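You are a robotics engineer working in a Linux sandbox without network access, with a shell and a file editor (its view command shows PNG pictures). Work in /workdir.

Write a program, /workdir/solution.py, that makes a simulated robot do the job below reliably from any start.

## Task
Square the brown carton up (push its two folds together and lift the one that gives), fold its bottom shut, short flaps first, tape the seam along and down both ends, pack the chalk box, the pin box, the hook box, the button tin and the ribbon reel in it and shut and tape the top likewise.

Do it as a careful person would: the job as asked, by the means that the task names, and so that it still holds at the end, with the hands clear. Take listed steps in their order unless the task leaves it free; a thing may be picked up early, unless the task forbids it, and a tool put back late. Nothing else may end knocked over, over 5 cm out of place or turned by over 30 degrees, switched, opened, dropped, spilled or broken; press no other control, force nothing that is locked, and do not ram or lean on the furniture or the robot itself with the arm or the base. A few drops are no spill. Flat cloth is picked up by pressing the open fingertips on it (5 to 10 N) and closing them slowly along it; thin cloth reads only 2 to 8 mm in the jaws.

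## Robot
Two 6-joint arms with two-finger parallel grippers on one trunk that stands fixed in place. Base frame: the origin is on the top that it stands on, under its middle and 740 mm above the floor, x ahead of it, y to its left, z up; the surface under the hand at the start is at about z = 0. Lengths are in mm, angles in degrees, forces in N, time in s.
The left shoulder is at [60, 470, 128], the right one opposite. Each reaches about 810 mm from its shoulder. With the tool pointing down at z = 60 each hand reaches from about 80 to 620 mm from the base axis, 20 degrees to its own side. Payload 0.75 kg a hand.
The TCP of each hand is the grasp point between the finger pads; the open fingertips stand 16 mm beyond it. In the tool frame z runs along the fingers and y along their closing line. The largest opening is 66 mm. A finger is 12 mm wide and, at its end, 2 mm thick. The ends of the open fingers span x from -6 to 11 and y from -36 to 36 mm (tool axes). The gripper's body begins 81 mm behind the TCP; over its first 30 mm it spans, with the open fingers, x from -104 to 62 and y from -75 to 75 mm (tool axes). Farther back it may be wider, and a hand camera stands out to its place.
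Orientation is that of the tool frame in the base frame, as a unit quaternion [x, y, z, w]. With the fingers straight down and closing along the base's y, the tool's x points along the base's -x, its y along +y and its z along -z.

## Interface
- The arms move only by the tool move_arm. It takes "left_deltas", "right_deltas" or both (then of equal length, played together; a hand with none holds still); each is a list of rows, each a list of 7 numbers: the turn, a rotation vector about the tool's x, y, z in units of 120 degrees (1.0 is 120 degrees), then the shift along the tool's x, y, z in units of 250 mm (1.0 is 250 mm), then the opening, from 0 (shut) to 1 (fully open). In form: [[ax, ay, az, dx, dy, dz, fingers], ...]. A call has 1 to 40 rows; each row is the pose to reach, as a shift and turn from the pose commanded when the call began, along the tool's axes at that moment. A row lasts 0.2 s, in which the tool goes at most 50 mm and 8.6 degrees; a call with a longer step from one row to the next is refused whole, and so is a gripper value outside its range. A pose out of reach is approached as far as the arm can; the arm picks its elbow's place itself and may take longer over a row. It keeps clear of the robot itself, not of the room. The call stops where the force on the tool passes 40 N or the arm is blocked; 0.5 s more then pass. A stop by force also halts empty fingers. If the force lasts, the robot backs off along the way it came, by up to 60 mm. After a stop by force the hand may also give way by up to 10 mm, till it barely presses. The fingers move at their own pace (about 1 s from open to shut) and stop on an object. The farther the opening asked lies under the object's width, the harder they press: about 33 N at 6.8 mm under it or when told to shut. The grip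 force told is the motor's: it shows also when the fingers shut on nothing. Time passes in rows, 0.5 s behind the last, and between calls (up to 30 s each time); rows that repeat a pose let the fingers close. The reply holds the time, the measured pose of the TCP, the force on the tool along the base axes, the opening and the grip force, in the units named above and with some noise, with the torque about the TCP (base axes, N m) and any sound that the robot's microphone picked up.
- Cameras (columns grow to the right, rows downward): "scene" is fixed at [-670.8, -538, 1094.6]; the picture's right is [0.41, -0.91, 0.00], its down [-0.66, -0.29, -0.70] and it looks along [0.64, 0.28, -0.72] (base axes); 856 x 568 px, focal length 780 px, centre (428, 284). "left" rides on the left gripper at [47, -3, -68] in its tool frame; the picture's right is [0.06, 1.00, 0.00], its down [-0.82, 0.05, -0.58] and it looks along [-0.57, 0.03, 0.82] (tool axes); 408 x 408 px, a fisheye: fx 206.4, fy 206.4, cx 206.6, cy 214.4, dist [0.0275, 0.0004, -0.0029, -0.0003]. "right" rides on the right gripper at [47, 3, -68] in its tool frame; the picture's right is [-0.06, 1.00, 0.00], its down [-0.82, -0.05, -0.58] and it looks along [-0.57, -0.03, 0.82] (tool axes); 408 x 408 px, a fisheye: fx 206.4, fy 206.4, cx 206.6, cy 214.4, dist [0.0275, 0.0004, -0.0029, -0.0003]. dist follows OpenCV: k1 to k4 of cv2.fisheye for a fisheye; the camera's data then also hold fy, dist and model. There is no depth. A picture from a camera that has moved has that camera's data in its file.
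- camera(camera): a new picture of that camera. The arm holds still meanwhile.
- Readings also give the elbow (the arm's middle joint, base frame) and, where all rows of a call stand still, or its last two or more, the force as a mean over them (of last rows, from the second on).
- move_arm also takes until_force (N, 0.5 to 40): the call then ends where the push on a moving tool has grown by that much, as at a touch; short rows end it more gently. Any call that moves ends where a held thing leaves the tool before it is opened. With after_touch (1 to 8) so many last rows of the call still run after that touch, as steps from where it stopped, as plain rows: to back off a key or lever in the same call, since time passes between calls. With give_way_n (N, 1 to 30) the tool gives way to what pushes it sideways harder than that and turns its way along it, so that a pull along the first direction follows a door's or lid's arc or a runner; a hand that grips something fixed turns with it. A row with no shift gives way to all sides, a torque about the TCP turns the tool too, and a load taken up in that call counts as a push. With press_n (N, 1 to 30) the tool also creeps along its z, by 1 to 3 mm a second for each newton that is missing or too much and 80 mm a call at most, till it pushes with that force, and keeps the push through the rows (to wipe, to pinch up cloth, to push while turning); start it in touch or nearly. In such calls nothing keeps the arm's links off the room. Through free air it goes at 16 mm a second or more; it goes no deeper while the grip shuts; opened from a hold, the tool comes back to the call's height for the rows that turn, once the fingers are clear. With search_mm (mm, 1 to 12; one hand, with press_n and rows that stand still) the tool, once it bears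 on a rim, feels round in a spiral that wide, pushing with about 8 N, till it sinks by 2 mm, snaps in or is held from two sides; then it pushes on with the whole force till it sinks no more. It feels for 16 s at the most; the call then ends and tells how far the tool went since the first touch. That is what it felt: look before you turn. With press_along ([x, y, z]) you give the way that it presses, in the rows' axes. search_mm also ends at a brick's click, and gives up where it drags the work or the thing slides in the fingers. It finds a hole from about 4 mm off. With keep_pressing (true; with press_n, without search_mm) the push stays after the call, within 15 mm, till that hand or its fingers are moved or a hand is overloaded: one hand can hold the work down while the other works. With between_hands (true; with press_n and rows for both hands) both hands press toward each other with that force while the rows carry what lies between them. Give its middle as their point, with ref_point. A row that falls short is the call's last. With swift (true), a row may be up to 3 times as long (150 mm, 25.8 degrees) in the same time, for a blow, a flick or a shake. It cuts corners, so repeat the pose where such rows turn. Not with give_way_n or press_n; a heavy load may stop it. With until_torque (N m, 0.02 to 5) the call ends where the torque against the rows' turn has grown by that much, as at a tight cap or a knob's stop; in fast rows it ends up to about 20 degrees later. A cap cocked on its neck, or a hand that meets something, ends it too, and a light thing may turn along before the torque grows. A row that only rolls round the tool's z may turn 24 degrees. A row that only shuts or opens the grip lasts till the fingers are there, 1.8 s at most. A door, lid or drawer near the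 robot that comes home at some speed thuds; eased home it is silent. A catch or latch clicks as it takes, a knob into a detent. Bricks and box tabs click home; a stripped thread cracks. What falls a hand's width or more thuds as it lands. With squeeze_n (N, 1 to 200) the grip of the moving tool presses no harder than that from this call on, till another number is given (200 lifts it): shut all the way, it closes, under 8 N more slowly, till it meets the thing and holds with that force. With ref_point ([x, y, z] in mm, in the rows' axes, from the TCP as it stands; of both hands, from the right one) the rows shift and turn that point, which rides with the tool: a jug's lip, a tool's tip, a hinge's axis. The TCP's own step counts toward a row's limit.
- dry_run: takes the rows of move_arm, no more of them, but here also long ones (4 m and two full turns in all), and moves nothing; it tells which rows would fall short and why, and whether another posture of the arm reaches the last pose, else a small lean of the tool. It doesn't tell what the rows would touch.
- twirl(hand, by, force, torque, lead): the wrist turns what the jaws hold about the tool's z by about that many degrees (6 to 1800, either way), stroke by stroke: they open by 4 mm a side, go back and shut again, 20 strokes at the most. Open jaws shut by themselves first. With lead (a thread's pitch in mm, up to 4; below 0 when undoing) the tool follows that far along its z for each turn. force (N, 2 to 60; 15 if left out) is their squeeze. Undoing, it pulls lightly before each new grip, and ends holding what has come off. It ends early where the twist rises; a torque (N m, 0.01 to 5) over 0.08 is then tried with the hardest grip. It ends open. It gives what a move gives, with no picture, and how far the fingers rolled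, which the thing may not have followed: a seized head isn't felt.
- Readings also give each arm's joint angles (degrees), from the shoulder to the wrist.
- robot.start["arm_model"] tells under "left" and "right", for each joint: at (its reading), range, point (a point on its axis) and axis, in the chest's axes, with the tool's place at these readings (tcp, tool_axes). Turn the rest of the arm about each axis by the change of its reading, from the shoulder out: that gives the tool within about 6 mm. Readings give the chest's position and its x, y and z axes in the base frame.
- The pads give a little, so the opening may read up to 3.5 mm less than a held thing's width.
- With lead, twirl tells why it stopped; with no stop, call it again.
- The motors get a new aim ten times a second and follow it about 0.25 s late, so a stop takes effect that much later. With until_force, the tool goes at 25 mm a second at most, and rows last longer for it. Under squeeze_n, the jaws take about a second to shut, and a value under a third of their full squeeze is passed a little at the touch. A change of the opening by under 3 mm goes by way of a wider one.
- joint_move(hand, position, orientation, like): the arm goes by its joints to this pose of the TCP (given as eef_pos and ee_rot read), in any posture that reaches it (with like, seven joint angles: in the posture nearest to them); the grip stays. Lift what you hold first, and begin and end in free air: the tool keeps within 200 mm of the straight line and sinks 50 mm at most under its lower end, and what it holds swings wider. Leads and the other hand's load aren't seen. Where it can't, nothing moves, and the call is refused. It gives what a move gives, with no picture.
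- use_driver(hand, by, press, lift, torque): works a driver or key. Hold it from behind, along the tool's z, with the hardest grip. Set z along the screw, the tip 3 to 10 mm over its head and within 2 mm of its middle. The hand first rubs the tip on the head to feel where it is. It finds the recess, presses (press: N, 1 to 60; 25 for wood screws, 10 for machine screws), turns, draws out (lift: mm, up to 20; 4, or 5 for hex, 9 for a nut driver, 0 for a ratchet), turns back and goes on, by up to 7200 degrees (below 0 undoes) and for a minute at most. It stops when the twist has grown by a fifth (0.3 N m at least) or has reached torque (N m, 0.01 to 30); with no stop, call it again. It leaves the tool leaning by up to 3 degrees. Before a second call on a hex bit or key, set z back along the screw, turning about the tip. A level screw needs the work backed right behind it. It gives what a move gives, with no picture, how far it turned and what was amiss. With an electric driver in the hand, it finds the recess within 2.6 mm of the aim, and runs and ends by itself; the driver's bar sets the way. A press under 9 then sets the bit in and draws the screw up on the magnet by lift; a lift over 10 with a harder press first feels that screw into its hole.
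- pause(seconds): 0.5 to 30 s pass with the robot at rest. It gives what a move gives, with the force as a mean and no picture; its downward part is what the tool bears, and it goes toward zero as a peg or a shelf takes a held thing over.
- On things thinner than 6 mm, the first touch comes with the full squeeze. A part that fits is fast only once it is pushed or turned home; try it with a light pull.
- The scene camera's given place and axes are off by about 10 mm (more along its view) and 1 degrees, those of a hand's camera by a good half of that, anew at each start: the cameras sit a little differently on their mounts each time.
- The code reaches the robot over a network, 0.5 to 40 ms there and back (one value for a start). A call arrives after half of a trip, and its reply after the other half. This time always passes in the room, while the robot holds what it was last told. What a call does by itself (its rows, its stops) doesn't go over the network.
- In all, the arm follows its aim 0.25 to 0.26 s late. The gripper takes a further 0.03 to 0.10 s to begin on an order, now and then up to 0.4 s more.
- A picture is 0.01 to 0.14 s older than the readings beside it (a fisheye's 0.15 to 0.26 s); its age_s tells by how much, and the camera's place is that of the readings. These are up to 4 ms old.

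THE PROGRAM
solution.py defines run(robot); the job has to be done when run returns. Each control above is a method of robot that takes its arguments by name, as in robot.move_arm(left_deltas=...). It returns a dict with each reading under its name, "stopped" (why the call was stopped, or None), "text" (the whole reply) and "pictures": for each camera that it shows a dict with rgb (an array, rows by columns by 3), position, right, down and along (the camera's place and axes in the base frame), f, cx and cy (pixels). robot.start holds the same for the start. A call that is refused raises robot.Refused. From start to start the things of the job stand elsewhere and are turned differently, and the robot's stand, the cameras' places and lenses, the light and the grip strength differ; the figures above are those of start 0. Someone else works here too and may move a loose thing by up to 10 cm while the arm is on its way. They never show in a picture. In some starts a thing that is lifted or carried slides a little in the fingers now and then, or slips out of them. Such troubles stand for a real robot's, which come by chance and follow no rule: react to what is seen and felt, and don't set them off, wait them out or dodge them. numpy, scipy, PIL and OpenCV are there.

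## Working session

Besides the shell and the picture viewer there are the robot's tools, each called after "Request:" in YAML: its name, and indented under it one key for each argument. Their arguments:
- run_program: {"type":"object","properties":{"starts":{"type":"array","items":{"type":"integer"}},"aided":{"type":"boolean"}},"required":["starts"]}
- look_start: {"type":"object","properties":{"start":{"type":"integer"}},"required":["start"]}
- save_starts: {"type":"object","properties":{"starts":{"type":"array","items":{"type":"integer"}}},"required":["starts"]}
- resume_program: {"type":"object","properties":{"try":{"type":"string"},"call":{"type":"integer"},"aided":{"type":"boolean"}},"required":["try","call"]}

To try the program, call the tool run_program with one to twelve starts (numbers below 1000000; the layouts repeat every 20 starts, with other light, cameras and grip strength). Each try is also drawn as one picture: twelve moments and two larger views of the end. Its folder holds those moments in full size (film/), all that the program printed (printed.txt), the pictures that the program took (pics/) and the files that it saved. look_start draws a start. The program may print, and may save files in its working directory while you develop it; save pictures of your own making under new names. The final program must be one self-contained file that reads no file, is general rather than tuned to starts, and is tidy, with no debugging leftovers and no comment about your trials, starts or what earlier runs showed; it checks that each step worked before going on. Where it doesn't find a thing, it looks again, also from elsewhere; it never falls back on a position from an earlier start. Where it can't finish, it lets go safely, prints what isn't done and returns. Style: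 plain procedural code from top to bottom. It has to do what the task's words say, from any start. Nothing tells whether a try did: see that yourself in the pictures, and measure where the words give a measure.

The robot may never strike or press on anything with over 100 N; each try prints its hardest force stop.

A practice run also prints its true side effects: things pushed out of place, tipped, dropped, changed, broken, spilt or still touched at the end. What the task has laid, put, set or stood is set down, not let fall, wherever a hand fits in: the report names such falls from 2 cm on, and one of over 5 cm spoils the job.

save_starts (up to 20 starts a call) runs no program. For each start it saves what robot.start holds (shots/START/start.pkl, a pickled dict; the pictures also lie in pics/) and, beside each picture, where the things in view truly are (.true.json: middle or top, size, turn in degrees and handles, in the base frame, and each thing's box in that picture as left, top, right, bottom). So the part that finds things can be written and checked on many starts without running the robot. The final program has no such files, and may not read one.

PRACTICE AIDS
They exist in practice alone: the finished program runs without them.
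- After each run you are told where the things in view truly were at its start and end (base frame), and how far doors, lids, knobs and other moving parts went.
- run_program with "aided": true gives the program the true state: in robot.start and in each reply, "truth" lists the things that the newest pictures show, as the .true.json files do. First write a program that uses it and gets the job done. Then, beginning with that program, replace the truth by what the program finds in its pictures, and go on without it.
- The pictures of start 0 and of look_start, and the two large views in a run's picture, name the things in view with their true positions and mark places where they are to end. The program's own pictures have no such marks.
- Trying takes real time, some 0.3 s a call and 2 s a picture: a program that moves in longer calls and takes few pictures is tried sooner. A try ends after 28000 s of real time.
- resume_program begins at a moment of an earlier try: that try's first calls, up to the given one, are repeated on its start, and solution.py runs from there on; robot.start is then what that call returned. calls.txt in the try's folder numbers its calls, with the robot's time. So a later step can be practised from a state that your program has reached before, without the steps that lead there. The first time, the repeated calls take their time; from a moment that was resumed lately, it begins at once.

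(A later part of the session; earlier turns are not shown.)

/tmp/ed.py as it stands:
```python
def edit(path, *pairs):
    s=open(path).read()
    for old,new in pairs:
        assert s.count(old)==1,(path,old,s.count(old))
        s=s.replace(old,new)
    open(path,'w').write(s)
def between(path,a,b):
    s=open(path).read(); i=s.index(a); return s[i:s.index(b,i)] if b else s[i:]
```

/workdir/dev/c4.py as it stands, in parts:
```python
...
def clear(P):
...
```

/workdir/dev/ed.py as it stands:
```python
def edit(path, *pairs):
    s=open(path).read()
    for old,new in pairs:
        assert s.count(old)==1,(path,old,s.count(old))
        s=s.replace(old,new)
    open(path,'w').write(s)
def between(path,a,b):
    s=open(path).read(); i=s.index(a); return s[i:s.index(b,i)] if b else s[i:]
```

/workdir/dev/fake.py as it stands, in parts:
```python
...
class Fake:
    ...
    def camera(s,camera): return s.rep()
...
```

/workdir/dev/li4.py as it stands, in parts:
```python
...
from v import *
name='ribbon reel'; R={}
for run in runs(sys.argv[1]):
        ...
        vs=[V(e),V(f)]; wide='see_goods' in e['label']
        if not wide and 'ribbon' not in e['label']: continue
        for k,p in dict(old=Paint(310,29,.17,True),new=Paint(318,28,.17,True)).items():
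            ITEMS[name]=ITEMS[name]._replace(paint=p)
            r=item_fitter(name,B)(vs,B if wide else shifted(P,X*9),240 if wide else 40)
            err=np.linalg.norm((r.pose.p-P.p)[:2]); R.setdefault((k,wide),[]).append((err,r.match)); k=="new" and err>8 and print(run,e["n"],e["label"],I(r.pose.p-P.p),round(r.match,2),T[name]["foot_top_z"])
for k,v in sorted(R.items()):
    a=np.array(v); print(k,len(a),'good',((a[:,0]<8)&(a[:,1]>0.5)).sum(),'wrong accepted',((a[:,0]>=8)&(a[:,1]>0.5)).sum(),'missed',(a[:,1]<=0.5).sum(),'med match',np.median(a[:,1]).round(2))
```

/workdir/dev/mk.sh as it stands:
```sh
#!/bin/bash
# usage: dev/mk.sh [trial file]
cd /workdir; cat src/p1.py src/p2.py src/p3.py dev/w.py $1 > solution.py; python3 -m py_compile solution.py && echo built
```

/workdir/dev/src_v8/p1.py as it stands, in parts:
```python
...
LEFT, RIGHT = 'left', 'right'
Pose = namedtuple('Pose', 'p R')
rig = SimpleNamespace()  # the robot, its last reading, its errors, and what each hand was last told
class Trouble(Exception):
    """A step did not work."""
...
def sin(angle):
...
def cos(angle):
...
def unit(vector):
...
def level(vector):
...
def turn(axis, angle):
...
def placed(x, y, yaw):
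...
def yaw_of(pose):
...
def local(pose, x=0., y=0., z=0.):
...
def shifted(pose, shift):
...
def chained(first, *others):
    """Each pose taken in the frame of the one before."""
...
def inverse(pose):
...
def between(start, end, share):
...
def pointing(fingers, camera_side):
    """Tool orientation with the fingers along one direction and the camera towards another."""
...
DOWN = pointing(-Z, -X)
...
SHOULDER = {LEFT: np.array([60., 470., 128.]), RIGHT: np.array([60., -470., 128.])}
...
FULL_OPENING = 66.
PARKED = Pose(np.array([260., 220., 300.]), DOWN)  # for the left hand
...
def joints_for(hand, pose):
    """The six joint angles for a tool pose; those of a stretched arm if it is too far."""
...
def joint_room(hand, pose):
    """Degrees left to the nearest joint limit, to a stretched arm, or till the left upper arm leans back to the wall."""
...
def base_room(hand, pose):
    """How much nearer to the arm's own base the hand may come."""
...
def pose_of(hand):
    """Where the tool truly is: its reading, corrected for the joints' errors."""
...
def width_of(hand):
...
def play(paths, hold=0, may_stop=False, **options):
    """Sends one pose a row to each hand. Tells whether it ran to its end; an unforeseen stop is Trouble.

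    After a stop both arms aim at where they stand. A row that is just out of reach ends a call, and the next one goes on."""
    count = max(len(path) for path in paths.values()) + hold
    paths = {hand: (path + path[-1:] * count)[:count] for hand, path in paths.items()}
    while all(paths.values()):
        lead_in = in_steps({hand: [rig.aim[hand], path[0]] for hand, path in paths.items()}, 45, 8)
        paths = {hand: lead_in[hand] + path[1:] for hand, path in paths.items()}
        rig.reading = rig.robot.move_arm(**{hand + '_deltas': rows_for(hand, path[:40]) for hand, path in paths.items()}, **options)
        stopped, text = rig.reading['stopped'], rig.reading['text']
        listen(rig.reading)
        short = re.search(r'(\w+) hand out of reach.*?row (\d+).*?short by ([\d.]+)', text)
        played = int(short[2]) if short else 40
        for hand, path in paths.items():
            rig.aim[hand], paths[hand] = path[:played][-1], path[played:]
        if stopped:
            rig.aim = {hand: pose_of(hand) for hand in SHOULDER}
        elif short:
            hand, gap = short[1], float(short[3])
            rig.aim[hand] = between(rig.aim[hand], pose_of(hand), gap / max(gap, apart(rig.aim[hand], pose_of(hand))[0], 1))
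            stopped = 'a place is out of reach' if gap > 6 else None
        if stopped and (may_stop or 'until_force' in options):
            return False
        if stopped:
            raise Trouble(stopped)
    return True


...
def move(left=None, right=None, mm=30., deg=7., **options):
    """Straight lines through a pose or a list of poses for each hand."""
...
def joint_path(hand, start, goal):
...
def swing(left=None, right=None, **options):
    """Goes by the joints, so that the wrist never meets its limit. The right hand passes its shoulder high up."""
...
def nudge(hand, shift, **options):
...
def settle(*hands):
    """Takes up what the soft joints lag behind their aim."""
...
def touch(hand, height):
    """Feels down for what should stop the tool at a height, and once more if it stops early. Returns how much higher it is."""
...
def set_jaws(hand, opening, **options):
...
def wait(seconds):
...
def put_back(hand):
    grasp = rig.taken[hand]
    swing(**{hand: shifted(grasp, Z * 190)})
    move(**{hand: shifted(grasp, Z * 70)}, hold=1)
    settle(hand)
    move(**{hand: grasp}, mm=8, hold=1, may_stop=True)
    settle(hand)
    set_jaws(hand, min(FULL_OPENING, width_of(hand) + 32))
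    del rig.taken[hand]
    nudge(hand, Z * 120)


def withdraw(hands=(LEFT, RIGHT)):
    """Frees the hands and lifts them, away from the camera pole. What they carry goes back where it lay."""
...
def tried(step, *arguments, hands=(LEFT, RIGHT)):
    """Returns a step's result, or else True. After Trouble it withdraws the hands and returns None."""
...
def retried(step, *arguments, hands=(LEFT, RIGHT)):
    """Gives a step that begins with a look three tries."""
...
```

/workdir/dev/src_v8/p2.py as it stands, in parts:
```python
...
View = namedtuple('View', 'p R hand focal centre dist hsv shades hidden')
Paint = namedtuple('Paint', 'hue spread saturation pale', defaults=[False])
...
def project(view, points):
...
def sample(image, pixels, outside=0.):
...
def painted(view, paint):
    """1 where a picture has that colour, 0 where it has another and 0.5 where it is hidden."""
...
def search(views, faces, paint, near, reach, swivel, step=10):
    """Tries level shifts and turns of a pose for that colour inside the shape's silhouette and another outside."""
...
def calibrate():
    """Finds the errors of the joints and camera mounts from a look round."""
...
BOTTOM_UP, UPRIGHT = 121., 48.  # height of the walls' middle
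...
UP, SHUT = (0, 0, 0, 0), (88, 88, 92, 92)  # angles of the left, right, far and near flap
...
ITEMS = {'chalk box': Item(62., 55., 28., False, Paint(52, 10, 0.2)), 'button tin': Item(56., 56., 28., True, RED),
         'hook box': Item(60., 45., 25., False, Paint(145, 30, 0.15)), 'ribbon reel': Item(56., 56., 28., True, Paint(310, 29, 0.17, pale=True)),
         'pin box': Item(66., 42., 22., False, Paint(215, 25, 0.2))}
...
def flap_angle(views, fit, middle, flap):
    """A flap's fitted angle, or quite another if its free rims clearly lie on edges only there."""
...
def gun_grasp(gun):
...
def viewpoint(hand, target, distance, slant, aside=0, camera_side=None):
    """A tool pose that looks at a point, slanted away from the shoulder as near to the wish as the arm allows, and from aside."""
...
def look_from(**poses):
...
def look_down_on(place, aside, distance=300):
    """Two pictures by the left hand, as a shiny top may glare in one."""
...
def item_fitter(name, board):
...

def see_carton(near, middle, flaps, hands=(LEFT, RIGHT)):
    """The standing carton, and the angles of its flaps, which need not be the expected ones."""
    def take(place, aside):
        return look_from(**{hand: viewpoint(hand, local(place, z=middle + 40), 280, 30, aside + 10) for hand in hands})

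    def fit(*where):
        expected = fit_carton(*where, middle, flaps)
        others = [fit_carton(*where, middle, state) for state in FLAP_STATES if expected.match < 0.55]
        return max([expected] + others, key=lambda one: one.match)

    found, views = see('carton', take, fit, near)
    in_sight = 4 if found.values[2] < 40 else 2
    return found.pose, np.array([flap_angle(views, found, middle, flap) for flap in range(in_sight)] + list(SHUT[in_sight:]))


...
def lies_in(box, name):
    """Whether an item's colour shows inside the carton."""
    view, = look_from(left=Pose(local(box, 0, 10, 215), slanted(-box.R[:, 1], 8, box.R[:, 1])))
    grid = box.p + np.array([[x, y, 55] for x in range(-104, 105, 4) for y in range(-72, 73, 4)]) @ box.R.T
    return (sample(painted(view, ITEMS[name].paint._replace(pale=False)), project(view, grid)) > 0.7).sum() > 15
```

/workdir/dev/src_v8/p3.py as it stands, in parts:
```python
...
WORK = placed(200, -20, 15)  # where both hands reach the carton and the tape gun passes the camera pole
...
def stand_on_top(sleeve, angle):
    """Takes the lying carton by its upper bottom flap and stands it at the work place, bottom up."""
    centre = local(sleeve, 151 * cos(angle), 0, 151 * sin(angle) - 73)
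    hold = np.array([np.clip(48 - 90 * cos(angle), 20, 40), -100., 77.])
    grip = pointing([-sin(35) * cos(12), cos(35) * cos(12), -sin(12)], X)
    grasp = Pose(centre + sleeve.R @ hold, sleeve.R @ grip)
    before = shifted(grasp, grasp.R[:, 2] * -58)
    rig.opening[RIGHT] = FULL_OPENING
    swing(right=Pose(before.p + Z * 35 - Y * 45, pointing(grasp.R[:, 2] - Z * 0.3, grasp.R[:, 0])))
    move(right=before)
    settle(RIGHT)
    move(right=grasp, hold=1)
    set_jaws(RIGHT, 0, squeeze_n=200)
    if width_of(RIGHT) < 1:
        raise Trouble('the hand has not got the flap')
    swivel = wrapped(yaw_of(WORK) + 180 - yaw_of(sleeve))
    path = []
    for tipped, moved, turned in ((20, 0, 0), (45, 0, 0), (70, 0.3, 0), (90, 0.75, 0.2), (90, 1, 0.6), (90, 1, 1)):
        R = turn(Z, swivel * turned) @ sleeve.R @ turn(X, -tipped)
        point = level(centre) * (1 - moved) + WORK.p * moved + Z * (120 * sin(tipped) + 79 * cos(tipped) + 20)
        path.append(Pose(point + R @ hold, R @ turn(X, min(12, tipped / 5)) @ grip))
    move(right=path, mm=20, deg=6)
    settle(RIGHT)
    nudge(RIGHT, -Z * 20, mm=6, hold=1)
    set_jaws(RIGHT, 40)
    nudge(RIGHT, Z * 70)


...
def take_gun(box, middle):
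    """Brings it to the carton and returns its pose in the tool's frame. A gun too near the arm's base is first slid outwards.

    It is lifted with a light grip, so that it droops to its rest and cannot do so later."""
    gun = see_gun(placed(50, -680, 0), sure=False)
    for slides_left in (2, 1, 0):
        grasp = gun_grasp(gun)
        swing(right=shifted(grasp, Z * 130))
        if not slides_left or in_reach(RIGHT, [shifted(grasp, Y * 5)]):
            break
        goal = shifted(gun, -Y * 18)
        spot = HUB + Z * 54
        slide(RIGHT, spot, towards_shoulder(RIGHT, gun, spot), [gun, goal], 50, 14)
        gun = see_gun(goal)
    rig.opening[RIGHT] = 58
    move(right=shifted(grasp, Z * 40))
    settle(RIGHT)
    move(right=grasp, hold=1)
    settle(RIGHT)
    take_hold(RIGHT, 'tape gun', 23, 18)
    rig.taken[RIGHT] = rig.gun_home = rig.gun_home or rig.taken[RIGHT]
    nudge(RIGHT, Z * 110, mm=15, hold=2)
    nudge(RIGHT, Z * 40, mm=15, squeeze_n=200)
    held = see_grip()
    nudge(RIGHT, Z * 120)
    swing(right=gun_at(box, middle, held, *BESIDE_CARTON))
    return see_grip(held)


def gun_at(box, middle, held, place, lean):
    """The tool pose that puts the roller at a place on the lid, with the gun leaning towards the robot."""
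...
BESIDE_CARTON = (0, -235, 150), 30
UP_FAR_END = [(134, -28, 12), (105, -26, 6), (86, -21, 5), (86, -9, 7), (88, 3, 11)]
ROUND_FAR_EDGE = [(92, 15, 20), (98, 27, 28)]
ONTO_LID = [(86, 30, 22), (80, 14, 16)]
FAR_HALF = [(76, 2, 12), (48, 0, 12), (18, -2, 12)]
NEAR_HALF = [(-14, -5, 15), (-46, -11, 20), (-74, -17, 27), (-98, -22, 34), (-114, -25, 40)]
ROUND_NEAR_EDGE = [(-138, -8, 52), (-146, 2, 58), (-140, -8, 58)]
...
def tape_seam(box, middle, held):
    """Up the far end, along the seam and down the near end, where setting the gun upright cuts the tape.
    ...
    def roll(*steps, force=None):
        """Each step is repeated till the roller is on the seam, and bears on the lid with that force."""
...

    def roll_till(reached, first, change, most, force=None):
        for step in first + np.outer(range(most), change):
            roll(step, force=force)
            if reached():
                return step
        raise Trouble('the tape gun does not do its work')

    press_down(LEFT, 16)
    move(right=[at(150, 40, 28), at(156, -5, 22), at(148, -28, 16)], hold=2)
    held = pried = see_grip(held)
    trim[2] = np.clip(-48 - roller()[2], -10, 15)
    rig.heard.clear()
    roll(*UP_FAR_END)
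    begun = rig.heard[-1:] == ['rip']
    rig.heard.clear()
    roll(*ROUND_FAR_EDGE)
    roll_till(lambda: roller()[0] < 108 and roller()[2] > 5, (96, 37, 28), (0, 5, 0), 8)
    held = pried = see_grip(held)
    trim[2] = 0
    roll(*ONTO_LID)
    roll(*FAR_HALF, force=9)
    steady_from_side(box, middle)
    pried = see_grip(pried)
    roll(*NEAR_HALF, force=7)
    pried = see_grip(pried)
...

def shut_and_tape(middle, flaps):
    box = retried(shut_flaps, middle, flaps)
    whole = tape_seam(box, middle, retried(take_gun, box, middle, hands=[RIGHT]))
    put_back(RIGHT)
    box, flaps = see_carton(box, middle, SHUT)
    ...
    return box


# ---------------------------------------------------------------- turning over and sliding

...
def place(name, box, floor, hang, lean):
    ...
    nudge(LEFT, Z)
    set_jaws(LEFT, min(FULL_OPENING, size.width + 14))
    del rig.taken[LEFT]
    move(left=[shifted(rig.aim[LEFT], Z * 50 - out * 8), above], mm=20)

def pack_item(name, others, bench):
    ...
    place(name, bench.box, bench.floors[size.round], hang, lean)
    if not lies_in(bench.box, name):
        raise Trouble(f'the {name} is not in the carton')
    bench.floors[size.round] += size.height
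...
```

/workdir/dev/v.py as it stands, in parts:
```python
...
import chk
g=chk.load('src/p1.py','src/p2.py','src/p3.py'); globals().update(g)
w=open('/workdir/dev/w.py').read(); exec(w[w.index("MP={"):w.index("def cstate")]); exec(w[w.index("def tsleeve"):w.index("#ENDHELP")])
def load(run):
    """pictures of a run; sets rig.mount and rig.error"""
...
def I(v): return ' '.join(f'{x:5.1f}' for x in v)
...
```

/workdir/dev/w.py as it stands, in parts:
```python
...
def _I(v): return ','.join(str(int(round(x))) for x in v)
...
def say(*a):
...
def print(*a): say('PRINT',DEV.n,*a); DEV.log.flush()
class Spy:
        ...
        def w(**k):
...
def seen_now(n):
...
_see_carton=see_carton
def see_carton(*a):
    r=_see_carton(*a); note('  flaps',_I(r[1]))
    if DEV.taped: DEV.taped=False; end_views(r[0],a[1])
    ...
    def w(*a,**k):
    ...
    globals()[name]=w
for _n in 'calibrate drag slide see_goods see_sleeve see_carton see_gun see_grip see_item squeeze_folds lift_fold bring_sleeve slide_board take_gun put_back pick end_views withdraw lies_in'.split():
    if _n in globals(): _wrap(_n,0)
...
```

```bash
cd /workdir; export OMP_NUM_THREADS=1; cat > dev/li5.py <<'E'
import sys; sys.path.insert(0,'/workdir/dev')
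from v import *
O=pickle.load(open('/tmp/li.pkl','rb')); res={}
for o in O:
    v=View(*o['view']); box=Pose(*o['box'])
    if list(o['inside'])!=['chalk box']: continue
    grid = box.p + np.array([[x, y, 55] for x in range(-104, 105, 4) for y in range(-72, 73, 4)]) @ box.R.T
    px=project(v,grid); cnt=lambda p:int((sample(painted(v,p),px)>0.7).sum())
    q=o['inside']['chalk box']; g=box.p+np.array([[q[0]+x,q[1]+y,q[2]+14] for x in range(-22,23,2) for y in range(-22,23,2)])@box.R.T
    h=sample(v.hsv,project(v,g)); a=sample(v.hsv,px)
    print(o['run'],cnt(ITEMS['chalk box'].paint),'chalk hue',np.percentile(h[:,0],[10,50,90]).round(),'sat',np.percentile(h[:,1],[10,50,90]).round(2),'floor hue',np.percentile(a[:,0],[10,50,80]).round())
E
python3 dev/li5.py
```

```text
069_start123 142 chalk hue [43. 44. 55.] sat [0.2 0.5 0.6] floor hue [30. 33. 34.]
069_start126 141 chalk hue [49. 58. 61.] sat [0.1 0.3 0.4] floor hue [28. 30. 32.]
069_start129 176 chalk hue [45. 51. 59.] sat [0.3 0.4 0.6] floor hue [30. 31. 33.]
069_start132 110 chalk hue [ 44.  54. 224.] sat [0.1 0.3 0.5] floor hue [29. 31. 32.]
069_start133 114 chalk hue [42. 51. 59.] sat [0.  0.4 0.5] floor hue [28. 30. 32.]
069_start135 102 chalk hue [ 53.  59. 243.] sat [0.  0.2 0.4] floor hue [28. 29. 30.]
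069_start139 90 chalk hue [40. 45. 58.] sat [0.1 0.4 0.6] floor hue [27. 29. 31.]
070_start140 102 chalk hue [41. 48. 57.] sat [0.1 0.4 0.5] floor hue [28. 29. 30.]
070_start141 28 chalk hue [35. 41. 50.] sat [0.1 0.4 0.5] floor hue [28. 30. 31.]
070_start144 115 chalk hue [43. 49. 87.] sat [0.1 0.3 0.5] floor hue [31. 32. 35.]
070_start145 111 chalk hue [42. 51. 58.] sat [0.1 0.4 0.5] floor hue [27. 29. 31.]
070_start147 127 chalk hue [44. 55. 59.] sat [0.2 0.4 0.5] floor hue [26. 28. 30.]
070_start148 124 chalk hue [42. 49. 65.] sat [0.1 0.4 0.6] floor hue [27. 29. 30.]
070_start156 111 chalk hue [42. 52. 59.] sat [0.  0.4 0.6] floor hue [28. 30. 32.]
070_start157 120 chalk hue [42. 44. 60.] sat [0.2 0.5 0.6] floor hue [27. 30. 32.]
070_start158 47 chalk hue [41. 42. 51.] sat [0.3 0.5 0.7] floor hue [28. 30. 31.]
```

```bash
cd /workdir; export OMP_NUM_THREADS=1; sed -e "s/name='ribbon reel'/name='chalk box'/; s/old=Paint(310,29,.17,True),new=Paint(318,28,.17,True)/old=Paint(52,10,.2),new=Paint(51.5,11.5,.2)/; s/'ribbon' not in/'chalk' not in/; s/err>8 and/err>14 and/; s/a\[:,0\]<8/a[:,0]<14/; s/a\[:,0\]>=8/a[:,0]>=14/" dev/li4.py > dev/li6.py; (python3 dev/li6.py '070*' & python3 dev/li6.py '069*'; wait)
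```

```text
069_start123 529 see_goods  31.9 170.1   0.0 0.32 [4.0, 32.0]
069_start123 563 see_goods  23.4 169.6   0.0 0.29 [4.0, 32.0]
069_start123 597 see_goods -32.6 181.8   0.0 0.18 [4.0, 32.0]
069_start123 631 see_goods -35.0 182.3   0.0 0.19 [4.0, 32.0]
069_start126 735 see_goods  43.3 325.0  12.0 0.46 [4.0, 32.0]
069_start126 739 see_goods/see_item:ribbon -38.9 160.0   0.0 0.08 [4.0, 32.0]
069_start126 754 slide_board/see_goods  41.6 284.0  12.0 0.48 [4.0, 32.0]
069_start126 788 see_goods  40.5 285.3  12.0 0.45 [4.0, 32.0]
069_start126 792 see_goods/see_item:ribbon -176.9  68.2   0.0 0.27 [4.0, 32.0]
069_start126 826 see_goods -63.9 143.0   0.0 0.16 [4.0, 32.0]
069_start126 860 see_goods  -5.0  16.3   0.0 0.5 [4.0, 32.0]
069_start129 547 see_goods -46.7 361.4  12.0 0.22 [4.0, 32.0]
069_start129 581 see_goods -136.0 409.3   0.0 0.28 [4.0, 32.0]
069_start129 596 slide_board/see_goods -214.6  71.4   0.0 0.13 [4.0, 32.0]
069_start129 630 see_goods -213.8  70.5   0.0 0.06 [4.0, 32.0]
069_start129 664 see_goods -86.5 178.5   0.0 0.16 [4.0, 32.0]
069_start132 401 see_goods -204.7  82.2   0.0 0.17 [4.0, 32.0]
069_start132 416 slide_board/see_goods -76.5 385.2  12.0 0.41 [4.0, 32.0]
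069_start132 450 see_goods  -7.4 199.2   0.0 0.1 [4.0, 32.0]
069_start132 484 see_goods  10.9 200.0   0.0 0.1 [4.0, 32.0]
069_start132 518 see_goods  39.9 148.9   0.0 0.08 [4.0, 32.0]
069_start133 682 see_goods -43.2 380.1  12.0 0.41 [4.0, 32.0]
069_start133 716 see_goods -77.9 410.3  12.0 0.37 [4.0, 32.0]
069_start133 750 see_goods -47.7 188.5   0.0 0.05 [4.0, 32.0]
069_start133 784 see_goods -314.5 336.3   0.0 0.03 [4.0, 32.0]
069_start133 799 slide_board/see_goods   7.2 158.7   0.0 0.09 [4.0, 32.0]
069_start135 417 see_goods   9.5 176.0   0.0 0.28 [4.0, 32.0]
069_start135 466 see_goods  56.4 276.5  12.0 0.39 [4.0, 32.0]
069_start135 534 see_goods -169.4  88.2   0.0 0.15 [4.0, 32.0]
069_start139 394 see_goods  48.8 327.7  12.0 0.44 [4.0, 32.0]
069_start139 409 slide_board/see_goods  52.2 147.5   0.0 0.18 [4.0, 32.0]
069_start139 443 see_goods  51.8 150.5   0.0 0.13 [4.0, 32.0]
069_start139 511 see_goods  56.8 138.1   0.0 0.18 [4.0, 32.0]
('new', False) 7 good 7 wrong accepted 0 missed 0 med match 0.81
('new', True) 47 good 13 wrong accepted 1 missed 33 med match 0.32
('old', False) 7 good 7 wrong accepted 0 missed 0 med match 0.83
('old', True) 47 good 11 wrong accepted 0 missed 36 med match 0.27
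070_start140 484 see_goods  63.2 300.7  12.0 0.28 [4.0, 32.0]
070_start140 500 slide_board/see_goods  57.8 226.2  12.0 0.46 [4.0, 32.0]
070_start140 534 see_goods -226.7 455.8   0.0 0.12 [4.0, 32.0]
070_start140 550 slide_board/see_goods  55.0 305.4  12.0 0.35 [4.0, 32.0]
070_start140 584 see_goods -135.0 438.8  12.0 0.09 [4.0, 32.0]
070_start140 615 see_goods -179.9 445.6   0.0 0.07 [4.0, 32.0]
070_start140 649 see_goods -195.7 460.8   0.0 0.0 [4.0, 32.0]
070_start141 558 see_goods -57.0 371.3  12.0 0.36 [4.0, 32.0]
070_start141 593 see_goods -11.4 357.9  12.0 0.33 [4.0, 32.0]
070_start141 627 see_goods -147.8 439.6  12.0 0.27 [4.0, 32.0]
070_start141 658 see_goods -175.2 113.0   0.0 0.08 [4.0, 32.0]
070_start141 699 see_goods -51.7 179.3   0.0 0.05 [4.0, 32.0]
070_start144 424 see_goods -41.1 191.1   0.0 0.15 [4.0, 32.0]
070_start144 439 slide_board/see_goods -41.5 139.8   0.0 0.21 [4.0, 32.0]
070_start144 473 see_goods -46.0 135.5   0.0 0.18 [4.0, 32.0]
070_start144 507 see_goods -36.0 143.1   0.0 0.22 [4.0, 32.0]
070_start144 541 see_goods -39.9 146.4   0.0 0.18 [4.0, 32.0]
070_start145 450 see_goods -72.4 370.0  12.0 0.34 [4.0, 32.0]
070_start145 484 see_goods -75.9 365.8  12.0 0.34 [4.0, 32.0]
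070_start145 518 see_goods -66.2 538.7   0.0 0.06 [4.0, 32.0]
070_start145 552 see_goods -72.2 457.1   0.0 0.18 [4.0, 32.0]
070_start145 567 slide_board/see_goods -134.1 402.3   0.0 0.16 [4.0, 32.0]
070_start147 382 see_goods -80.9 120.9   0.0 0.14 [4.0, 32.0]
070_start147 416 see_goods -71.2 132.0   0.0 0.01 [4.0, 32.0]
070_start147 431 slide_board/see_goods -83.8 137.3   0.0 0.1 [4.0, 32.0]
070_start147 465 see_goods -81.6 139.9   0.0 0.2 [4.0, 32.0]
070_start147 499 see_goods -78.4 142.1   0.0 0.22 [4.0, 32.0]
070_start147 515 slide_board/see_goods -126.8 635.2   0.0 0.06 [4.0, 32.0]
070_start147 539 see_goods -134.3 443.4  12.0 0.04 [4.0, 32.0]
070_start147 554 slide_board/see_goods -75.2 121.1   0.0 0.24 [4.0, 32.0]
070_start147 568 slide_board/see_goods -68.8 133.6   0.0 0.06 [4.0, 32.0]
070_start147 592 see_goods -79.0 124.1   0.0 0.12 [4.0, 32.0]
070_start147 607 slide_board/see_goods -110.2 482.9  12.0 0.08 [4.0, 32.0]
070_start148 591 see_goods -55.1 169.6  12.0 0.37 [4.0, 32.0]
070_start148 606 slide_board/see_goods -26.1 149.3   0.0 0.01 [4.0, 32.0]
070_start148 640 see_goods -66.5 131.9   0.0 0.05 [4.0, 32.0]
070_start148 674 see_goods -33.7 152.0   0.0 0.01 [4.0, 32.0]
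070_start148 708 see_goods -68.7 125.5   0.0 0.06 [4.0, 32.0]
070_start156 435 see_goods -89.3 333.6  12.0 0.36 [4.0, 32.0]
070_start156 469 see_goods -87.4 371.5  12.0 0.4 [4.0, 32.0]
070_start156 503 see_goods  51.7 151.2   0.0 0.22 [4.0, 32.0]
070_start156 537 see_goods -150.3 437.7   0.0 0.07 [4.0, 32.0]
070_start156 552 slide_board/see_goods -78.2 138.4   0.0 0.06 [4.0, 32.0]
070_start157 550 see_goods -76.8 146.8   0.0 0.11 [4.0, 32.0]
070_start157 584 see_goods -14.8 198.8   0.0 0.25 [4.0, 32.0]
070_start157 618 see_goods -76.1 149.4   0.0 0.09 [4.0, 32.0]
070_start157 659 see_goods -73.7 155.7   0.0 0.0 [4.0, 32.0]
070_start157 663 see_goods/see_item:ribbon -34.4 220.2  12.0 0.17 [4.0, 32.0]
070_start157 667 see_goods/see_item:ribbon -95.5 169.9   0.0 0.13 [4.0, 32.0]
070_start157 671 see_goods/see_item:ribbon -48.7 192.8   0.0 0.16 [4.0, 32.0]
070_start157 675 see_goods/see_item:ribbon -52.6 173.8   0.0 0.3 [4.0, 32.0]
070_start157 679 see_goods/see_item:ribbon -286.7 182.9   0.0 0.22 [4.0, 32.0]
070_start157 690 see_goods -82.5 183.9   0.0 0.22 [4.0, 32.0]
070_start157 705 slide_board/see_goods -91.9 131.0   0.0 0.17 [4.0, 32.0]
070_start158 385 see_goods -49.7 200.6   0.0 0.18 [4.0, 32.0]
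070_start158 420 see_goods -22.8 199.4   0.0 0.21 [4.0, 32.0]
070_start158 454 see_goods -41.5 201.3   0.0 0.22 [4.0, 32.0]
070_start158 488 see_goods -58.0 200.5   0.0 0.16 [4.0, 32.0]
070_start158 503 slide_board/see_goods -87.3 157.1   0.0 0.05 [4.0, 32.0]
('new', False) 9 good 9 wrong accepted 0 missed 0 med match 0.83
('new', True) 106 good 47 wrong accepted 0 missed 59 med match 0.35
('old', False) 9 good 9 wrong accepted 0 missed 0 med match 0.81
('old', True) 106 good 47 wrong accepted 0 missed 59 med match 0.31
```

```bash
cd /workdir; export OMP_NUM_THREADS=1; cat dev/gun7.py; grep -l "right hand): the held thing left" runs/*/log.txt; grep -h "right hand): the held thing left" runs/06[5-9]*/log.txt | grep -v '^>>' | cut -c1-200
```

```text
"""handle & centre of the gun in the tool frame at the start of taping, before and after the last swing"""
import sys,re; sys.path.insert(0,'/workdir/dev')
from v import *
for run in runs(sys.argv[1]):
    m,rig.error=pickle.load(open(f'/workdir/runs/{run}/rig.pkl','rb'))
    C=pickle.load(open(f'/workdir/runs/{run}/calls.pkl','rb'))
    idx=[i for i,c in enumerate(C) if c['label'].endswith('tape_seam')]
    groups=np.split(idx,np.where(np.diff(idx)>8)[0]+1)
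    for g in groups:
        if len(g)<5: continue
        out=f"{run[9:]}@{C[g[0]]['n']}:"
        for i in (g[0],g[-3],g[-1]):
            c=C[i]; T={t['name']:t for t in c['read'].get('truth',[])}; rig.reading=c['read']; P=pose_of(RIGHT)
            if 'red tape gun' in T:
                t=T['red tape gun']; f=lambda p:','.join(f'{x:.0f}' for x in (np.array(p)-P.p)@P.R)
                out+=f"  H {f(t['handles'][0]):11s} C {f(t['centre']):12s} w{width_of(RIGHT):.1f} g{c['read']['right_grip_force']:.0f} |"
            else: out+=f"  w{width_of(RIGHT):.1f} |"
        print(out)
runs/055_start0/log.txt
runs/066_start119/log.txt
runs/067_start103/log.txt
runs/067_start105/log.txt
runs/067_start108/log.txt
runs/069_start132/log.txt
runs/070_start151/log.txt
runs/070_start158/log.txt
266 tape_seam t475 r 138,-720,290 e -101,-449,-183 F 0,0,0 w0 | c 202,-20,122 yaw 16 v 0,0,-100 bB=88 fB=89 lB=92 lW=92 STOP stopped in row 1 (right hand): the held thing left the tool; 
<run_path>.Trouble: the arm was stopped: stopped in row 1 (right hand): the held thing left the tool; the commanded pose is now the measured one
329 tape_seam t582 r 204,-250,470 e 241,-79,93 F 2,0,2 w0 | c 204,-25,122 yaw 15 v 0,0,-100 bB=90 fB=91 lB=95 lW=91 rB=98 STOP stopped in row 19 (right hand): the held thing left the tool heard: thud
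295 see_grip t604 r 121,-684,174 e 1,2,-5 F 0,-1,1 w0 | in 203,-16,161 yaw -165.0 bB=88 fB=90 lB=91 rB=90 STOP stopped in row 1 (right hand): the held thing left the tool; 
263 see_grip t467 r 111,-661,176 e 0,3,-3 F 0,0,2 w0 | in 199,-22,161 yaw -166.0 bB=78 fB=81 lB=92 rB=91 STOP stopped in row 1 (right hand): the held thing left the tool; 
237 take_gun t392 r 94,-678,129 e 0,4,100 F -1,-1,1 w0 | c 203,-21,121 yaw 14 v 0,0,-100 bB=89 fB=90 lB=92 lW=91 rB=92 STOP stopped in row 9 (right hand): the held thing left the tool; 
```

```bash
cd /workdir; export OMP_NUM_THREADS=1; cat > /tmp/e.py <<'E'
import sys; sys.path.insert(0,'dev')
from ed import *
edit('src/p1.py',
("""        if stopped:
            rig.aim = {hand: pose_of(hand) for hand in SHOULDER}
        elif short:""","""        if stopped:
            rig.aim = {hand: pose_of(hand) for hand in SHOULDER}
            slipped = re.search(r'(\\w+) hand\\): the held thing left', stopped)
            if slipped and rig.taken.pop(slipped[1], None):
                raise Trouble(f'a thing has slipped from the {slipped[1]} hand')
        elif short:"""),
("""    set_jaws(hand, min(FULL_OPENING, width_of(hand) + 32))
    del rig.taken[hand]
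""","""    del rig.taken[hand]
    set_jaws(hand, min(FULL_OPENING, width_of(hand) + 32))
"""))
edit('src/p2.py',
("Paint(310, 29, 0.17, pale=True)","Paint(318, 28, 0.17, pale=True)"),
("""    return found.pose, np.array([flap_angle(views, found, middle, flap) for flap in range(in_sight)] + list(SHUT[in_sight:]))
""","""    angles = [found.values[flap + 1] if taped else flap_angle(views, found, middle, flap) for flap in range(in_sight)]
    return found.pose, np.array(angles + list(SHUT[in_sight:]))
"""),
("def see_carton(near, middle, flaps, hands=(LEFT, RIGHT)):","def see_carton(near, middle, flaps, hands=(LEFT, RIGHT), taped=False):"),
("> 0.7).sum() > 15","> 0.7).sum() > 12"))
edit('src/p3.py',
("grasp.R[:, 2] * -58)","grasp.R[:, 2] * -74)"),
("""    move(right=before)
    settle(RIGHT)""","""    move(right=[shifted(before, -Y * 25), before])
    settle(RIGHT)"""),
("""UP_FAR_END = [(134, -28, 12), (105, -26, 6), (86, -21, 5), (86, -9, 7), (88, 3, 11)]
ROUND_FAR_EDGE = [(92, 15, 20), (98, 27, 28)]
ONTO_LID = [(86, 30, 22), (80, 14, 16)]
FAR_HALF = [(76, 2, 12), (48, 0, 12), (18, -2, 12)]
""","""ONTO_FAR_END = [(134, -28, 12), (105, -26, 6), (80, -18, 5)]
UP_FAR_END = [(77, -6, 7), (78, 6, 11), (83, 17, 20)]
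ROUND_FAR_EDGE = (98, 27, 28)
ONTO_LID = [(93, 30, 22), (87, 14, 16)]
FAR_HALF = [(83, 2, 12), (52, 0, 12), (18, -2, 12)]
"""),
("""    rig.heard.clear()
    roll(*UP_FAR_END)
    begun = rig.heard[-1:] == ['rip']
    rig.heard.clear()
    roll(*ROUND_FAR_EDGE)
""","""    rig.heard.clear()
    roll(*ONTO_FAR_END)
    begun = [press_on(step) for step in UP_FAR_END]
    trim[0] = 0
    roll(ROUND_FAR_EDGE)
"""),
("""    def roll_till(reached,""","""    def press_on(step):
        \"\"\"Aims ever deeper into the far end till tape is heard to be laid there.\"\"\"
        roll(step)
        while not rig.heard and trim[0] > -16:
            trim[0] -= 6
            roll(step)
        last, rig.heard = rig.heard[-1:], []
        return last == ['rip']

    def roll_till(reached,"""),
("""    swing(right=gun_at(box, middle, held, *BESIDE_CARTON))
    return begun and rig.heard[:rips] == ['rip'] * rips
""","""    return any(begun[:2]) and rig.heard[:rips] == ['rip'] * rips
"""),
(between('src/p3.py',"def shut_and_tape","# ---------------------------------------------------------------- turning over"),
'''def fetch_gun(gun):
    """Lifts the fallen gun by the end of its handle, so that it hangs, and lays it down in its place, right side up."""
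    ahead, home = gun.R[:, 0], chained(rig.gun_home, inverse(gun_grasp(placed(0, 0, 0))))
    spot = level(local(gun, -25)) + Z * 26
    side = max((1, -1), key=lambda sign: joint_room(RIGHT, Pose(spot, pointing(-Z, ahead * sign))))
    grasp = Pose(spot, pointing(-Z, ahead * side))
    rig.opening[RIGHT] = 58
    swing(right=shifted(grasp, Z * 120))
    move(right=shifted(grasp, Z * 40))
    settle(RIGHT)
    move(right=grasp, hold=1)
    settle(RIGHT)
    set_jaws(RIGHT, 0, squeeze_n=13)
    if abs(width_of(RIGHT) - 23) > 6:
        raise Trouble('the hand has not got the tape gun')
    hanging = Pose(np.array([270., -290., 345.]), grasp.R)
    move(right=[Pose(level(between(grasp, hanging, 0.25).p) + Z * 190, grasp.R), hanging], mm=15)
    ahead = unit(level(home.R[:, 0]))
    down = Pose(level(local(home, -25)) + Z * 30, pointing(-Z, ahead * side * gun.R[2, 2]))
    down = shifted(down, Y * min(0, base_room(RIGHT, down) - 8))
    above = shifted(down, ahead * 265 + Z * 300)
    for pose in (Pose(np.array([255., -470., 345.]), between(hanging, above, 0.5).R), above):
        play({RIGHT: joint_path(RIGHT, rig.aim[RIGHT], pose)}, hold=2)
    length = 275 + touch(RIGHT, 275)
    move(right=[shifted(down, ahead * 265 * (1 - sin(angle)) + Z * (length - 30) * cos(angle)) for angle in range(10, 91, 10)], mm=12, hold=1)
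    set_jaws(RIGHT, 55)
    nudge(RIGHT, Z * 120)


def stow_gun(box, middle):
    """Puts the gun back, also from where it may have fallen, and sees that it lies there."""
    if RIGHT in rig.taken:
        swing(right=gun_at(box, middle, inverse(gun_grasp(placed(0, 0, 0))), *BESIDE_CARTON))
        put_back(RIGHT)
    return gun_in_place()


def shut_and_tape(middle, flaps):
    box = retried(shut_flaps, middle, flaps)
    whole = tape_seam(box, middle, retried(take_gun, box, middle, hands=[RIGHT]))
    retried(stow_gun, box, middle, hands=[RIGHT])
    box, flaps = see_carton(box, middle, SHUT, taped=True)
    if not whole or min(flaps) < 70:
        raise Trouble('the tape has not stuck all the way')
    return box


'''),
("""    set_jaws(LEFT, min(FULL_OPENING, size.width + 14))
    del rig.taken[LEFT]
""","""    if abs(width_of(LEFT) - size.width) > 8:
        raise Trouble(f'the {name} is no longer in the hand')
    del rig.taken[LEFT]
    set_jaws(LEFT, min(FULL_OPENING, size.width + 14))
"""),
("""    if not lies_in(bench.box, name):
        raise Trouble""","""    if not lies_in(bench.box, name) and item_fitter(name, bench.board)(look_down_on(bench.board, 0), bench.board, 240).match > 0.55:
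        raise Trouble"""))
edit('dev/w.py',("def see_carton(*a):\n    r=_see_carton(*a);","def see_carton(*a,**k):\n    r=_see_carton(*a,**k);"),("put_back pick end_views","put_back fetch_gun stow_gun gun_in_place pick end_views"))
E
python3 /tmp/e.py
cat > dev/t.py <<'E'
def true_gun():
    rig.robot.camera(camera='scene'); t=seen_now(3).get('red tape gun')
    if not t: return None
    P=placed(*t['handles'][0][:2],t['yaw']); fl=np.cross(P.R[:,0],np.array(t['centre'])-P.p)[2]<0
    say('gun',_I(t['handles'][0]),'c',_I(t['centre']),t['yaw'],'flipped' if fl else 'normal',t.get('foot_top_z'))
    return Pose(P.p+Z*54,P.R@turn(X,180)) if fl else P
def trial():
    calibrate(); swing(left=PARKED)
    k=int(abs(rig.error[LEFT][3])*1000)%4
    mid=(UPRIGHT,BOTTOM_UP)[k%2]
    held=retried(take_gun,WORK,mid,hands=[RIGHT])
    if k>1: move(right=gun_at(WORK,mid,held,(-70,-190,110),36))
    say('case',k)
    del rig.taken[RIGHT]; set_jaws(RIGHT,50); wait(1); withdraw([RIGHT])
    look_from(right=viewpoint(RIGHT,np.array([330.,-230,0]),270,0,0))
    g=true_gun()
    look_from(right=viewpoint(RIGHT,local(g,100)*[1,1,0],270,0,0)); look_from(right=viewpoint(RIGHT,local(g,100)*[1,1,0],270,0,10))
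    tried(fetch_gun,g,hands=[RIGHT])
    tried(see_gun,placed(50,-680,0),False,hands=[RIGHT]); true_gun(); say('home',_I(chained(rig.gun_home, inverse(gun_grasp(placed(0, 0, 0)))).p),round(yaw_of(rig.gun_home)))
E
cat > /tmp/k.py <<'E'
import sys; sys.path.insert(0,'/workdir/dev')
from v import *
rig.error={h:np.zeros(12) for h in SHOULDER}
for p in ([270,-290,345],[255,-470,345],[290,-650,330],[330,-720,330],[240,-600,330]):
    print(p,[round(joint_room(RIGHT,Pose(np.array(p,float),pointing(-Z,turn(Z,a)[:,0]))),1) for a in (-120,0,60,180)], I(joints_for(RIGHT,Pose(np.array(p,float),DOWN))))
print(viewpoint(RIGHT,np.array([330.,-230,0]),270,0,0))
E
python3 /tmp/k.py
```

```text
[270, -290, 345] [np.float64(14.3), np.float64(14.3), np.float64(14.3), np.float64(14.3)]  40.6 -11.7  80.1   0.0 111.7  40.6
[255, -470, 345] [np.float64(12.2), np.float64(-5.0), np.float64(12.2), np.float64(12.2)]   0.0 -26.4  92.5   0.0 113.8   0.0
[290, -650, 330] [np.float64(17.4), np.float64(17.4), np.float64(17.4), np.float64(17.4)] -38.0  -9.9  81.2   0.0 108.6 -38.0
[330, -720, 330] [np.float64(14.7), np.float64(14.7), np.float64(14.7), np.float64(14.7)] -42.8   5.5  63.3   0.0 111.3 -42.8
[240, -600, 330] [np.float64(16.2), np.float64(16.2), np.float64(16.2), np.float64(16.2)] -35.8 -22.7  92.8   0.0 109.8 -35.8
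Pose(p=array([ 330., -230.,  270.]), R=array([[-0.7, -0.7,  0. ],
       [-0.7,  0.7,  0. ],
       [ 0. ,  0. , -1. ]]))
```

```bash
cd /workdir; export OMP_NUM_THREADS=1; python3 - <<'E'
import sys; sys.path.insert(0,'dev')
from ed import *
edit('src/p3.py',("between(hanging, above, 0.5).R)","DOWN)"))
E
dev/mk.sh dev/t.py
```

```text
built
```

Request:
run_program:
  starts: [140,141,142,143,145,147,149,151,152,155,157,158]
  aided: true

```text
start 140: the program ran to its end; ended at 146 s after 97 calls; force stops 0; side effects: none; picture: runs/071_start140/film.png
truly, at the start (base frame, mm): chalk box middle [176.0, -107.0, 26.0], turned 96.0 degrees; brown carton inside top [117.0, -301.0, 79.0], turned -89.0 degrees; pin box middle [241.0, 87.0, 23.0], turned 104.0 degrees; hook box middle [258.0, -11.0, 25.0], turned 100.0 degrees; button tin middle [143.0, 76.0, 26.0], turned 100.0 degrees; ribbon reel middle [157.0, -15.0, 26.0], turned 90.0 degrees; purple shorts middle [465.0, 284.0, 22.0]; brown carton left top flap middle [236.0, -263.0, 8.0], turned to 0.0 degrees (shut 90.0, open 0.0); brown carton front top flap middle [240.0, -298.0, 2.0], turned to 0.0 degrees (shut 90.0, open 0.0); carton leaflet middle [502.0, -362.0, 133.0], turned -103.0 degrees; brown carton left wall middle [156.0, -265.0, 8.0], turned to 2.0 degrees (shut 90.0, open 0.0); brown carton back top flap middle [244.0, -448.0, 11.0], turned to 0.0 degrees (shut 90.0, open 0.0); brown carton back wall middle [160.0, -450.0, 11.0], turned to 178.0 degrees (shut 90.0, open 0.0); brown carton left bottom flap middle [76.0, -267.0, 8.0], turned to 0.0 degrees (shut 90.0, open 0.0); brown carton front bottom flap middle [73.0, -302.0, 2.0], turned to 0.0 degrees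 (shut 90.0, open 0.0); brown carton back bottom flap middle [76.0, -452.0, 11.0], turned to 0.0 degrees (shut 90.0, open 0.0)
truly, at the end (base frame, mm): chalk box middle [171.0, -76.0, 26.0], turned 107.0 degrees; brown carton inside top [117.0, -301.0, 79.0], turned -89.0 degrees; pin box middle [241.0, 88.0, 23.0], turned 104.0 degrees; hook box middle [258.0, -11.0, 25.0], turned 100.0 degrees; button tin middle [143.0, 76.0, 26.0], turned 100.0 degrees; ribbon reel middle [157.0, -15.0, 26.0], turned 90.0 degrees; brown carton right wall middle [161.0, -485.0, 4.0], turned to 2.0 degrees (shut 90.0, open 0.0); purple shorts middle [465.0, 284.0, 22.0]; brown carton right top flap middle [241.0, -483.0, 4.0], turned to -0.0 degrees (shut 90.0, open 0.0); brown carton back wall middle [160.0, -450.0, 11.0], turned to 178.0 degrees (shut 90.0, open 0.0); brown carton back bottom flap middle [76.0, -452.0, 11.0], turned to -0.0 degrees (shut 90.0, open 0.0); trimmings board middle [207.0, -8.0, 6.0], turned 100.0 degrees; brown carton back top flap middle [244.0, -448.0, 11.0], turned to 0.0 degrees (shut 90.0, open 0.0); red tape gun middle [287.0, -141.0, 42.0], turned 178.0 degrees
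truly, parts that move: brown carton left top flap turns from 90 (shut) to 0 (open) degrees: 0 at the start, 0 to 0.4 on the way, 0.4 at the end; brown carton front top flap turns from 90 (shut) to 0 (open) degrees: 0 at the start, 0 to 0 on the way, 0 at the end; brown carton left wall turns from 90 (shut) to 0 (open) degrees: 2 at the start, 2 to 2 on the way, 2 at the end; brown carton back top flap turns from 90 (shut) to 0 (open) degrees: 0 at the start, 0 to 0 on the way, 0 at the end; brown carton back wall turns from 90 (shut) to 0 (open) degrees: 178 at the start, 178 to 178 on the way, 178 at the end; brown carton left bottom flap turns from 90 (shut) to 0 (open) degrees: 0 at the start, 0 to 0 on the way, -0 at the end; brown carton front bottom flap turns from 90 (shut) to 0 (open) degrees: 0 at the start, 0 to 0 on the way, 0 at the end; brown carton back bottom flap turns from 90 (shut) to 0 (open) degrees: 0 at the start, 0 to 0 on the way, -0 at the end

start 141: the program ran to its end; ended at 152 s after 91 calls; force stops 0; side effects: none; picture: runs/071_start141/film.png
truly, at the start (base frame, mm): brown carton middle [142.0, -233.0, 2.0], turned -78.0 degrees; chalk box middle [370.0, -11.0, 26.0], turned 166.0 degrees; brown carton inside top [103.0, -241.0, 79.0], turned -78.0 degrees; pin box middle [211.0, 118.0, 23.0], turned 173.0 degrees; hook box middle [309.0, 100.0, 25.0], turned 169.0 degrees; button tin middle [187.0, 23.0, 26.0], turned 170.0 degrees; ribbon reel middle [277.0, 4.0, 26.0], turned 160.0 degrees; trimmings board middle [288.0, 53.0, 6.0], turned 170.0 degrees; brown carton back top flap middle [255.0, -363.0, 11.0], turned to 0.0 degrees (shut 90.0, open 0.0); carton leaflet middle [473.0, -330.0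, 133.0], turned -87.0 degrees; brown carton back wall middle [173.0, -380.0, 11.0], turned to 178.0 degrees (shut 90.0, open 0.0); brown carton left top flap middle [213.0, -182.0, 8.0], turned to 0.0 degrees (shut 90.0, open 0.0); brown carton front top flap middle [224.0, -216.0, 2.0], turned to 0.0 degrees (shut 90.0, open 0.0); brown carton back bottom flap middle [91.0, -397.0, 11.0], turned to 0.0 degrees (shut 90.0, open 0.0); brown carton left wall middle [135.0, -199.0, 8.0], turned to 2.0 degrees (shut 90.0, open 0.0); brown carton front bottom flap middle [60.0, -251.0, 2.0], turned to 0.0 degrees (shut 90.0, open 0.0)
truly, at the end (base frame, mm): brown carton middle [144.0, -231.0, 2.0], turned -75.0 degrees; chalk box middle [370.0, -11.0, 26.0], turned 166.0 degrees; brown carton inside top [106.0, -241.0, 79.0], turned -75.0 degrees; pin box middle [211.0, 118.0, 23.0], turned 173.0 degrees; hook box middle [309.0, 100.0, 25.0], turned 169.0 degrees; button tin middle [187.0, 23.0, 26.0], turned 170.0 degrees; ribbon reel middle [277.0, 4.0, 26.0], turned 160.0 degrees; red tape gun middle [163.0, -673.0, 29.0], turned -15.0 degrees; trimmings board middle [288.0, 53.0, 6.0], turned 170.0 degrees; purple shorts middle [464.0, 284.0, 22.0]; brown carton right wall middle [192.0, -410.0, 4.0], turned to 2.0 degrees (shut 90.0, open 0.0); brown carton back bottom flap middle [101.0, -397.0, 11.0], turned to 0.1 degrees (shut 90.0, open 0.0); brown carton back wall middle [182.0, -376.0, 11.0], turned to 178.0 degrees (shut 90.0, open 0.0); brown carton right top flap middle [269.0, -389.0, 4.0], turned to -0.1 degrees (shut 90.0, open 0.0); brown carton back top flap middle [264.0, -354.0, 11.0], turned to 0.5 degrees (shut 90.0, open 0.0)
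truly, parts that move: brown carton back top flap turns from 90 (shut) to 0 (open) degrees: 0 at the start, 0 to 0.6 on the way, 0.5 at the end; brown carton back wall turns from 90 (shut) to 0 (open) degrees: 178 at the start, 178 to 178 on the way, 178 at the end; brown carton left top flap turns from 90 (shut) to 0 (open) degrees: 0 at the start, 0 to 0.3 on the way, 0.1 at the end; brown carton front top flap turns from 90 (shut) to 0 (open) degrees: 0 at the start, 0 to 0.2 on the way, 0.2 at the end; brown carton back bottom flap turns from 90 (shut) to 0 (open) degrees: 0 at the start, 0 to 0.1 on the way, 0.1 at the end; brown carton left wall turns from 90 (shut) to 0 (open) degrees: 2 at the start, 2 to 2 on the way, 2 at the end; brown carton front bottom flap turns from 90 (shut) to 0 (open) degrees: 0 at the start, 0 to 0.1 on the way, -0 at the end; brown carton left bottom flap turns from 90 (shut) to 0 (open) degrees: 0 at the start, 0 to 0.4 on the way, 0.4 at the end

start 142: the program ran to its end; ended at 164 s after 110 calls; force stops 0; side effects: none; picture: runs/071_start142/film.png
truly, at the start (base frame, mm): brown carton middle [123.0, -286.0, 2.0], turned -107.0 degrees; chalk box middle [293.0, 206.0, 26.0], turned -94.0 degrees; brown carton inside top [85.0, -275.0, 79.0], turned -107.0 degrees; pin box middle [195.0, 26.0, 23.0], turned -87.0 degrees; hook box middle [195.0, 126.0, 25.0], turned -91.0 degrees; button tin middle [293.0, 20.0, 26.0], turned -90.0 degrees; ribbon reel middle [295.0, 112.0, 26.0], turned -100.0 degrees; carton leaflet middle [460.0, -323.0, 133.0], turned -90.0 degrees; brown carton left top flap middle [210.0, -276.0, 8.0], turned to 0.0 degrees (shut 90.0, open 0.0); brown carton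 front top flap middle [203.0, -311.0, 2.0], turned to 0.0 degrees (shut 90.0, open 0.0); purple shorts middle [464.0, 284.0, 22.0]; brown carton left wall middle [134.0, -253.0, 8.0], turned to 2.0 degrees (shut 90.0, open 0.0); brown carton back top flap middle [159.0, -454.0, 11.0], turned to 0.0 degrees (shut 90.0, open 0.0); brown carton back wall middle [79.0, -430.0, 11.0], turned to 178.0 degrees (shut 90.0, open 0.0); brown carton left bottom flap middle [57.0, -229.0, 8.0], turned to 0.0 degrees (shut 90.0, open 0.0); brown carton front bottom flap middle [43.0, -262.0, 2.0], turned to 0.0 degrees (shut 90.0, open 0.0)
truly, at the end (base frame, mm): brown carton middle [123.0, -286.0, 2.0], turned -107.0 degrees; chalk box middle [293.0, 206.0, 26.0], turned -94.0 degrees; brown carton inside top [85.0, -275.0, 79.0], turned -107.0 degrees; pin box middle [195.0, 26.0, 23.0], turned -87.0 degrees; hook box middle [195.0, 126.0, 25.0], turned -91.0 degrees; button tin middle [293.0, 20.0, 26.0], turned -90.0 degrees; ribbon reel middle [295.0, 112.0, 26.0], turned -100.0 degrees; trimmings board middle [245.0, 114.0, 6.0], turned -90.0 degrees; brown carton right top flap middle [145.0, -487.0, 5.0], turned to -0.0 degrees (shut 90.0, open 0.0); purple shorts middle [464.0, 284.0, 22.0]; brown carton back top flap middle [159.0, -454.0, 11.0], turned to 0.0 degrees (shut 90.0, open 0.0); brown carton back wall middle [79.0, -429.0, 11.0], turned to 178.0 degrees (shut 90.0, open 0.0); brown carton back bottom flap middle [-1.0, -405.0, 11.0], turned to 0.1 degrees (shut 90.0, open 0.0)
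truly, parts that move: brown carton left top flap turns from 90 (shut) to 0 (open) degrees: 0 at the start, 0 to 0.6 on the way, 0.6 at the end; brown carton front top flap turns from 90 (shut) to 0 (open) degrees: 0 at the start, -0.2 to 0 on the way, -0.2 at the end; brown carton left wall turns from 90 (shut) to 0 (open) degrees: 2 at the start, 2 to 2 on the way, 2 at the end; brown carton back top flap turns from 90 (shut) to 0 (open) degrees: 0 at the start, 0 to 0 on the way, 0 at the end; brown carton back wall turns from 90 (shut) to 0 (open) degrees: 178 at the start, 178 to 178 on the way, 178 at the end; brown carton left bottom flap turns from 90 (shut) to 0 (open) degrees: 0 at the start, 0 to 0.1 on the way, 0.1 at the end; brown carton front bottom flap turns from 90 (shut) to 0 (open) degrees: 0 at the start, 0 to 0.2 on the way, 0.2 at the end; brown carton back bottom flap turns from 90 (shut) to 0 (open) degrees: 0 at the start, 0 to 0.1 on the way, 0.1 at the end

start 143: the program ran to its end; ended at 111 s after 77 calls; force stops 0; side effects: none; picture: runs/071_start143/film.png
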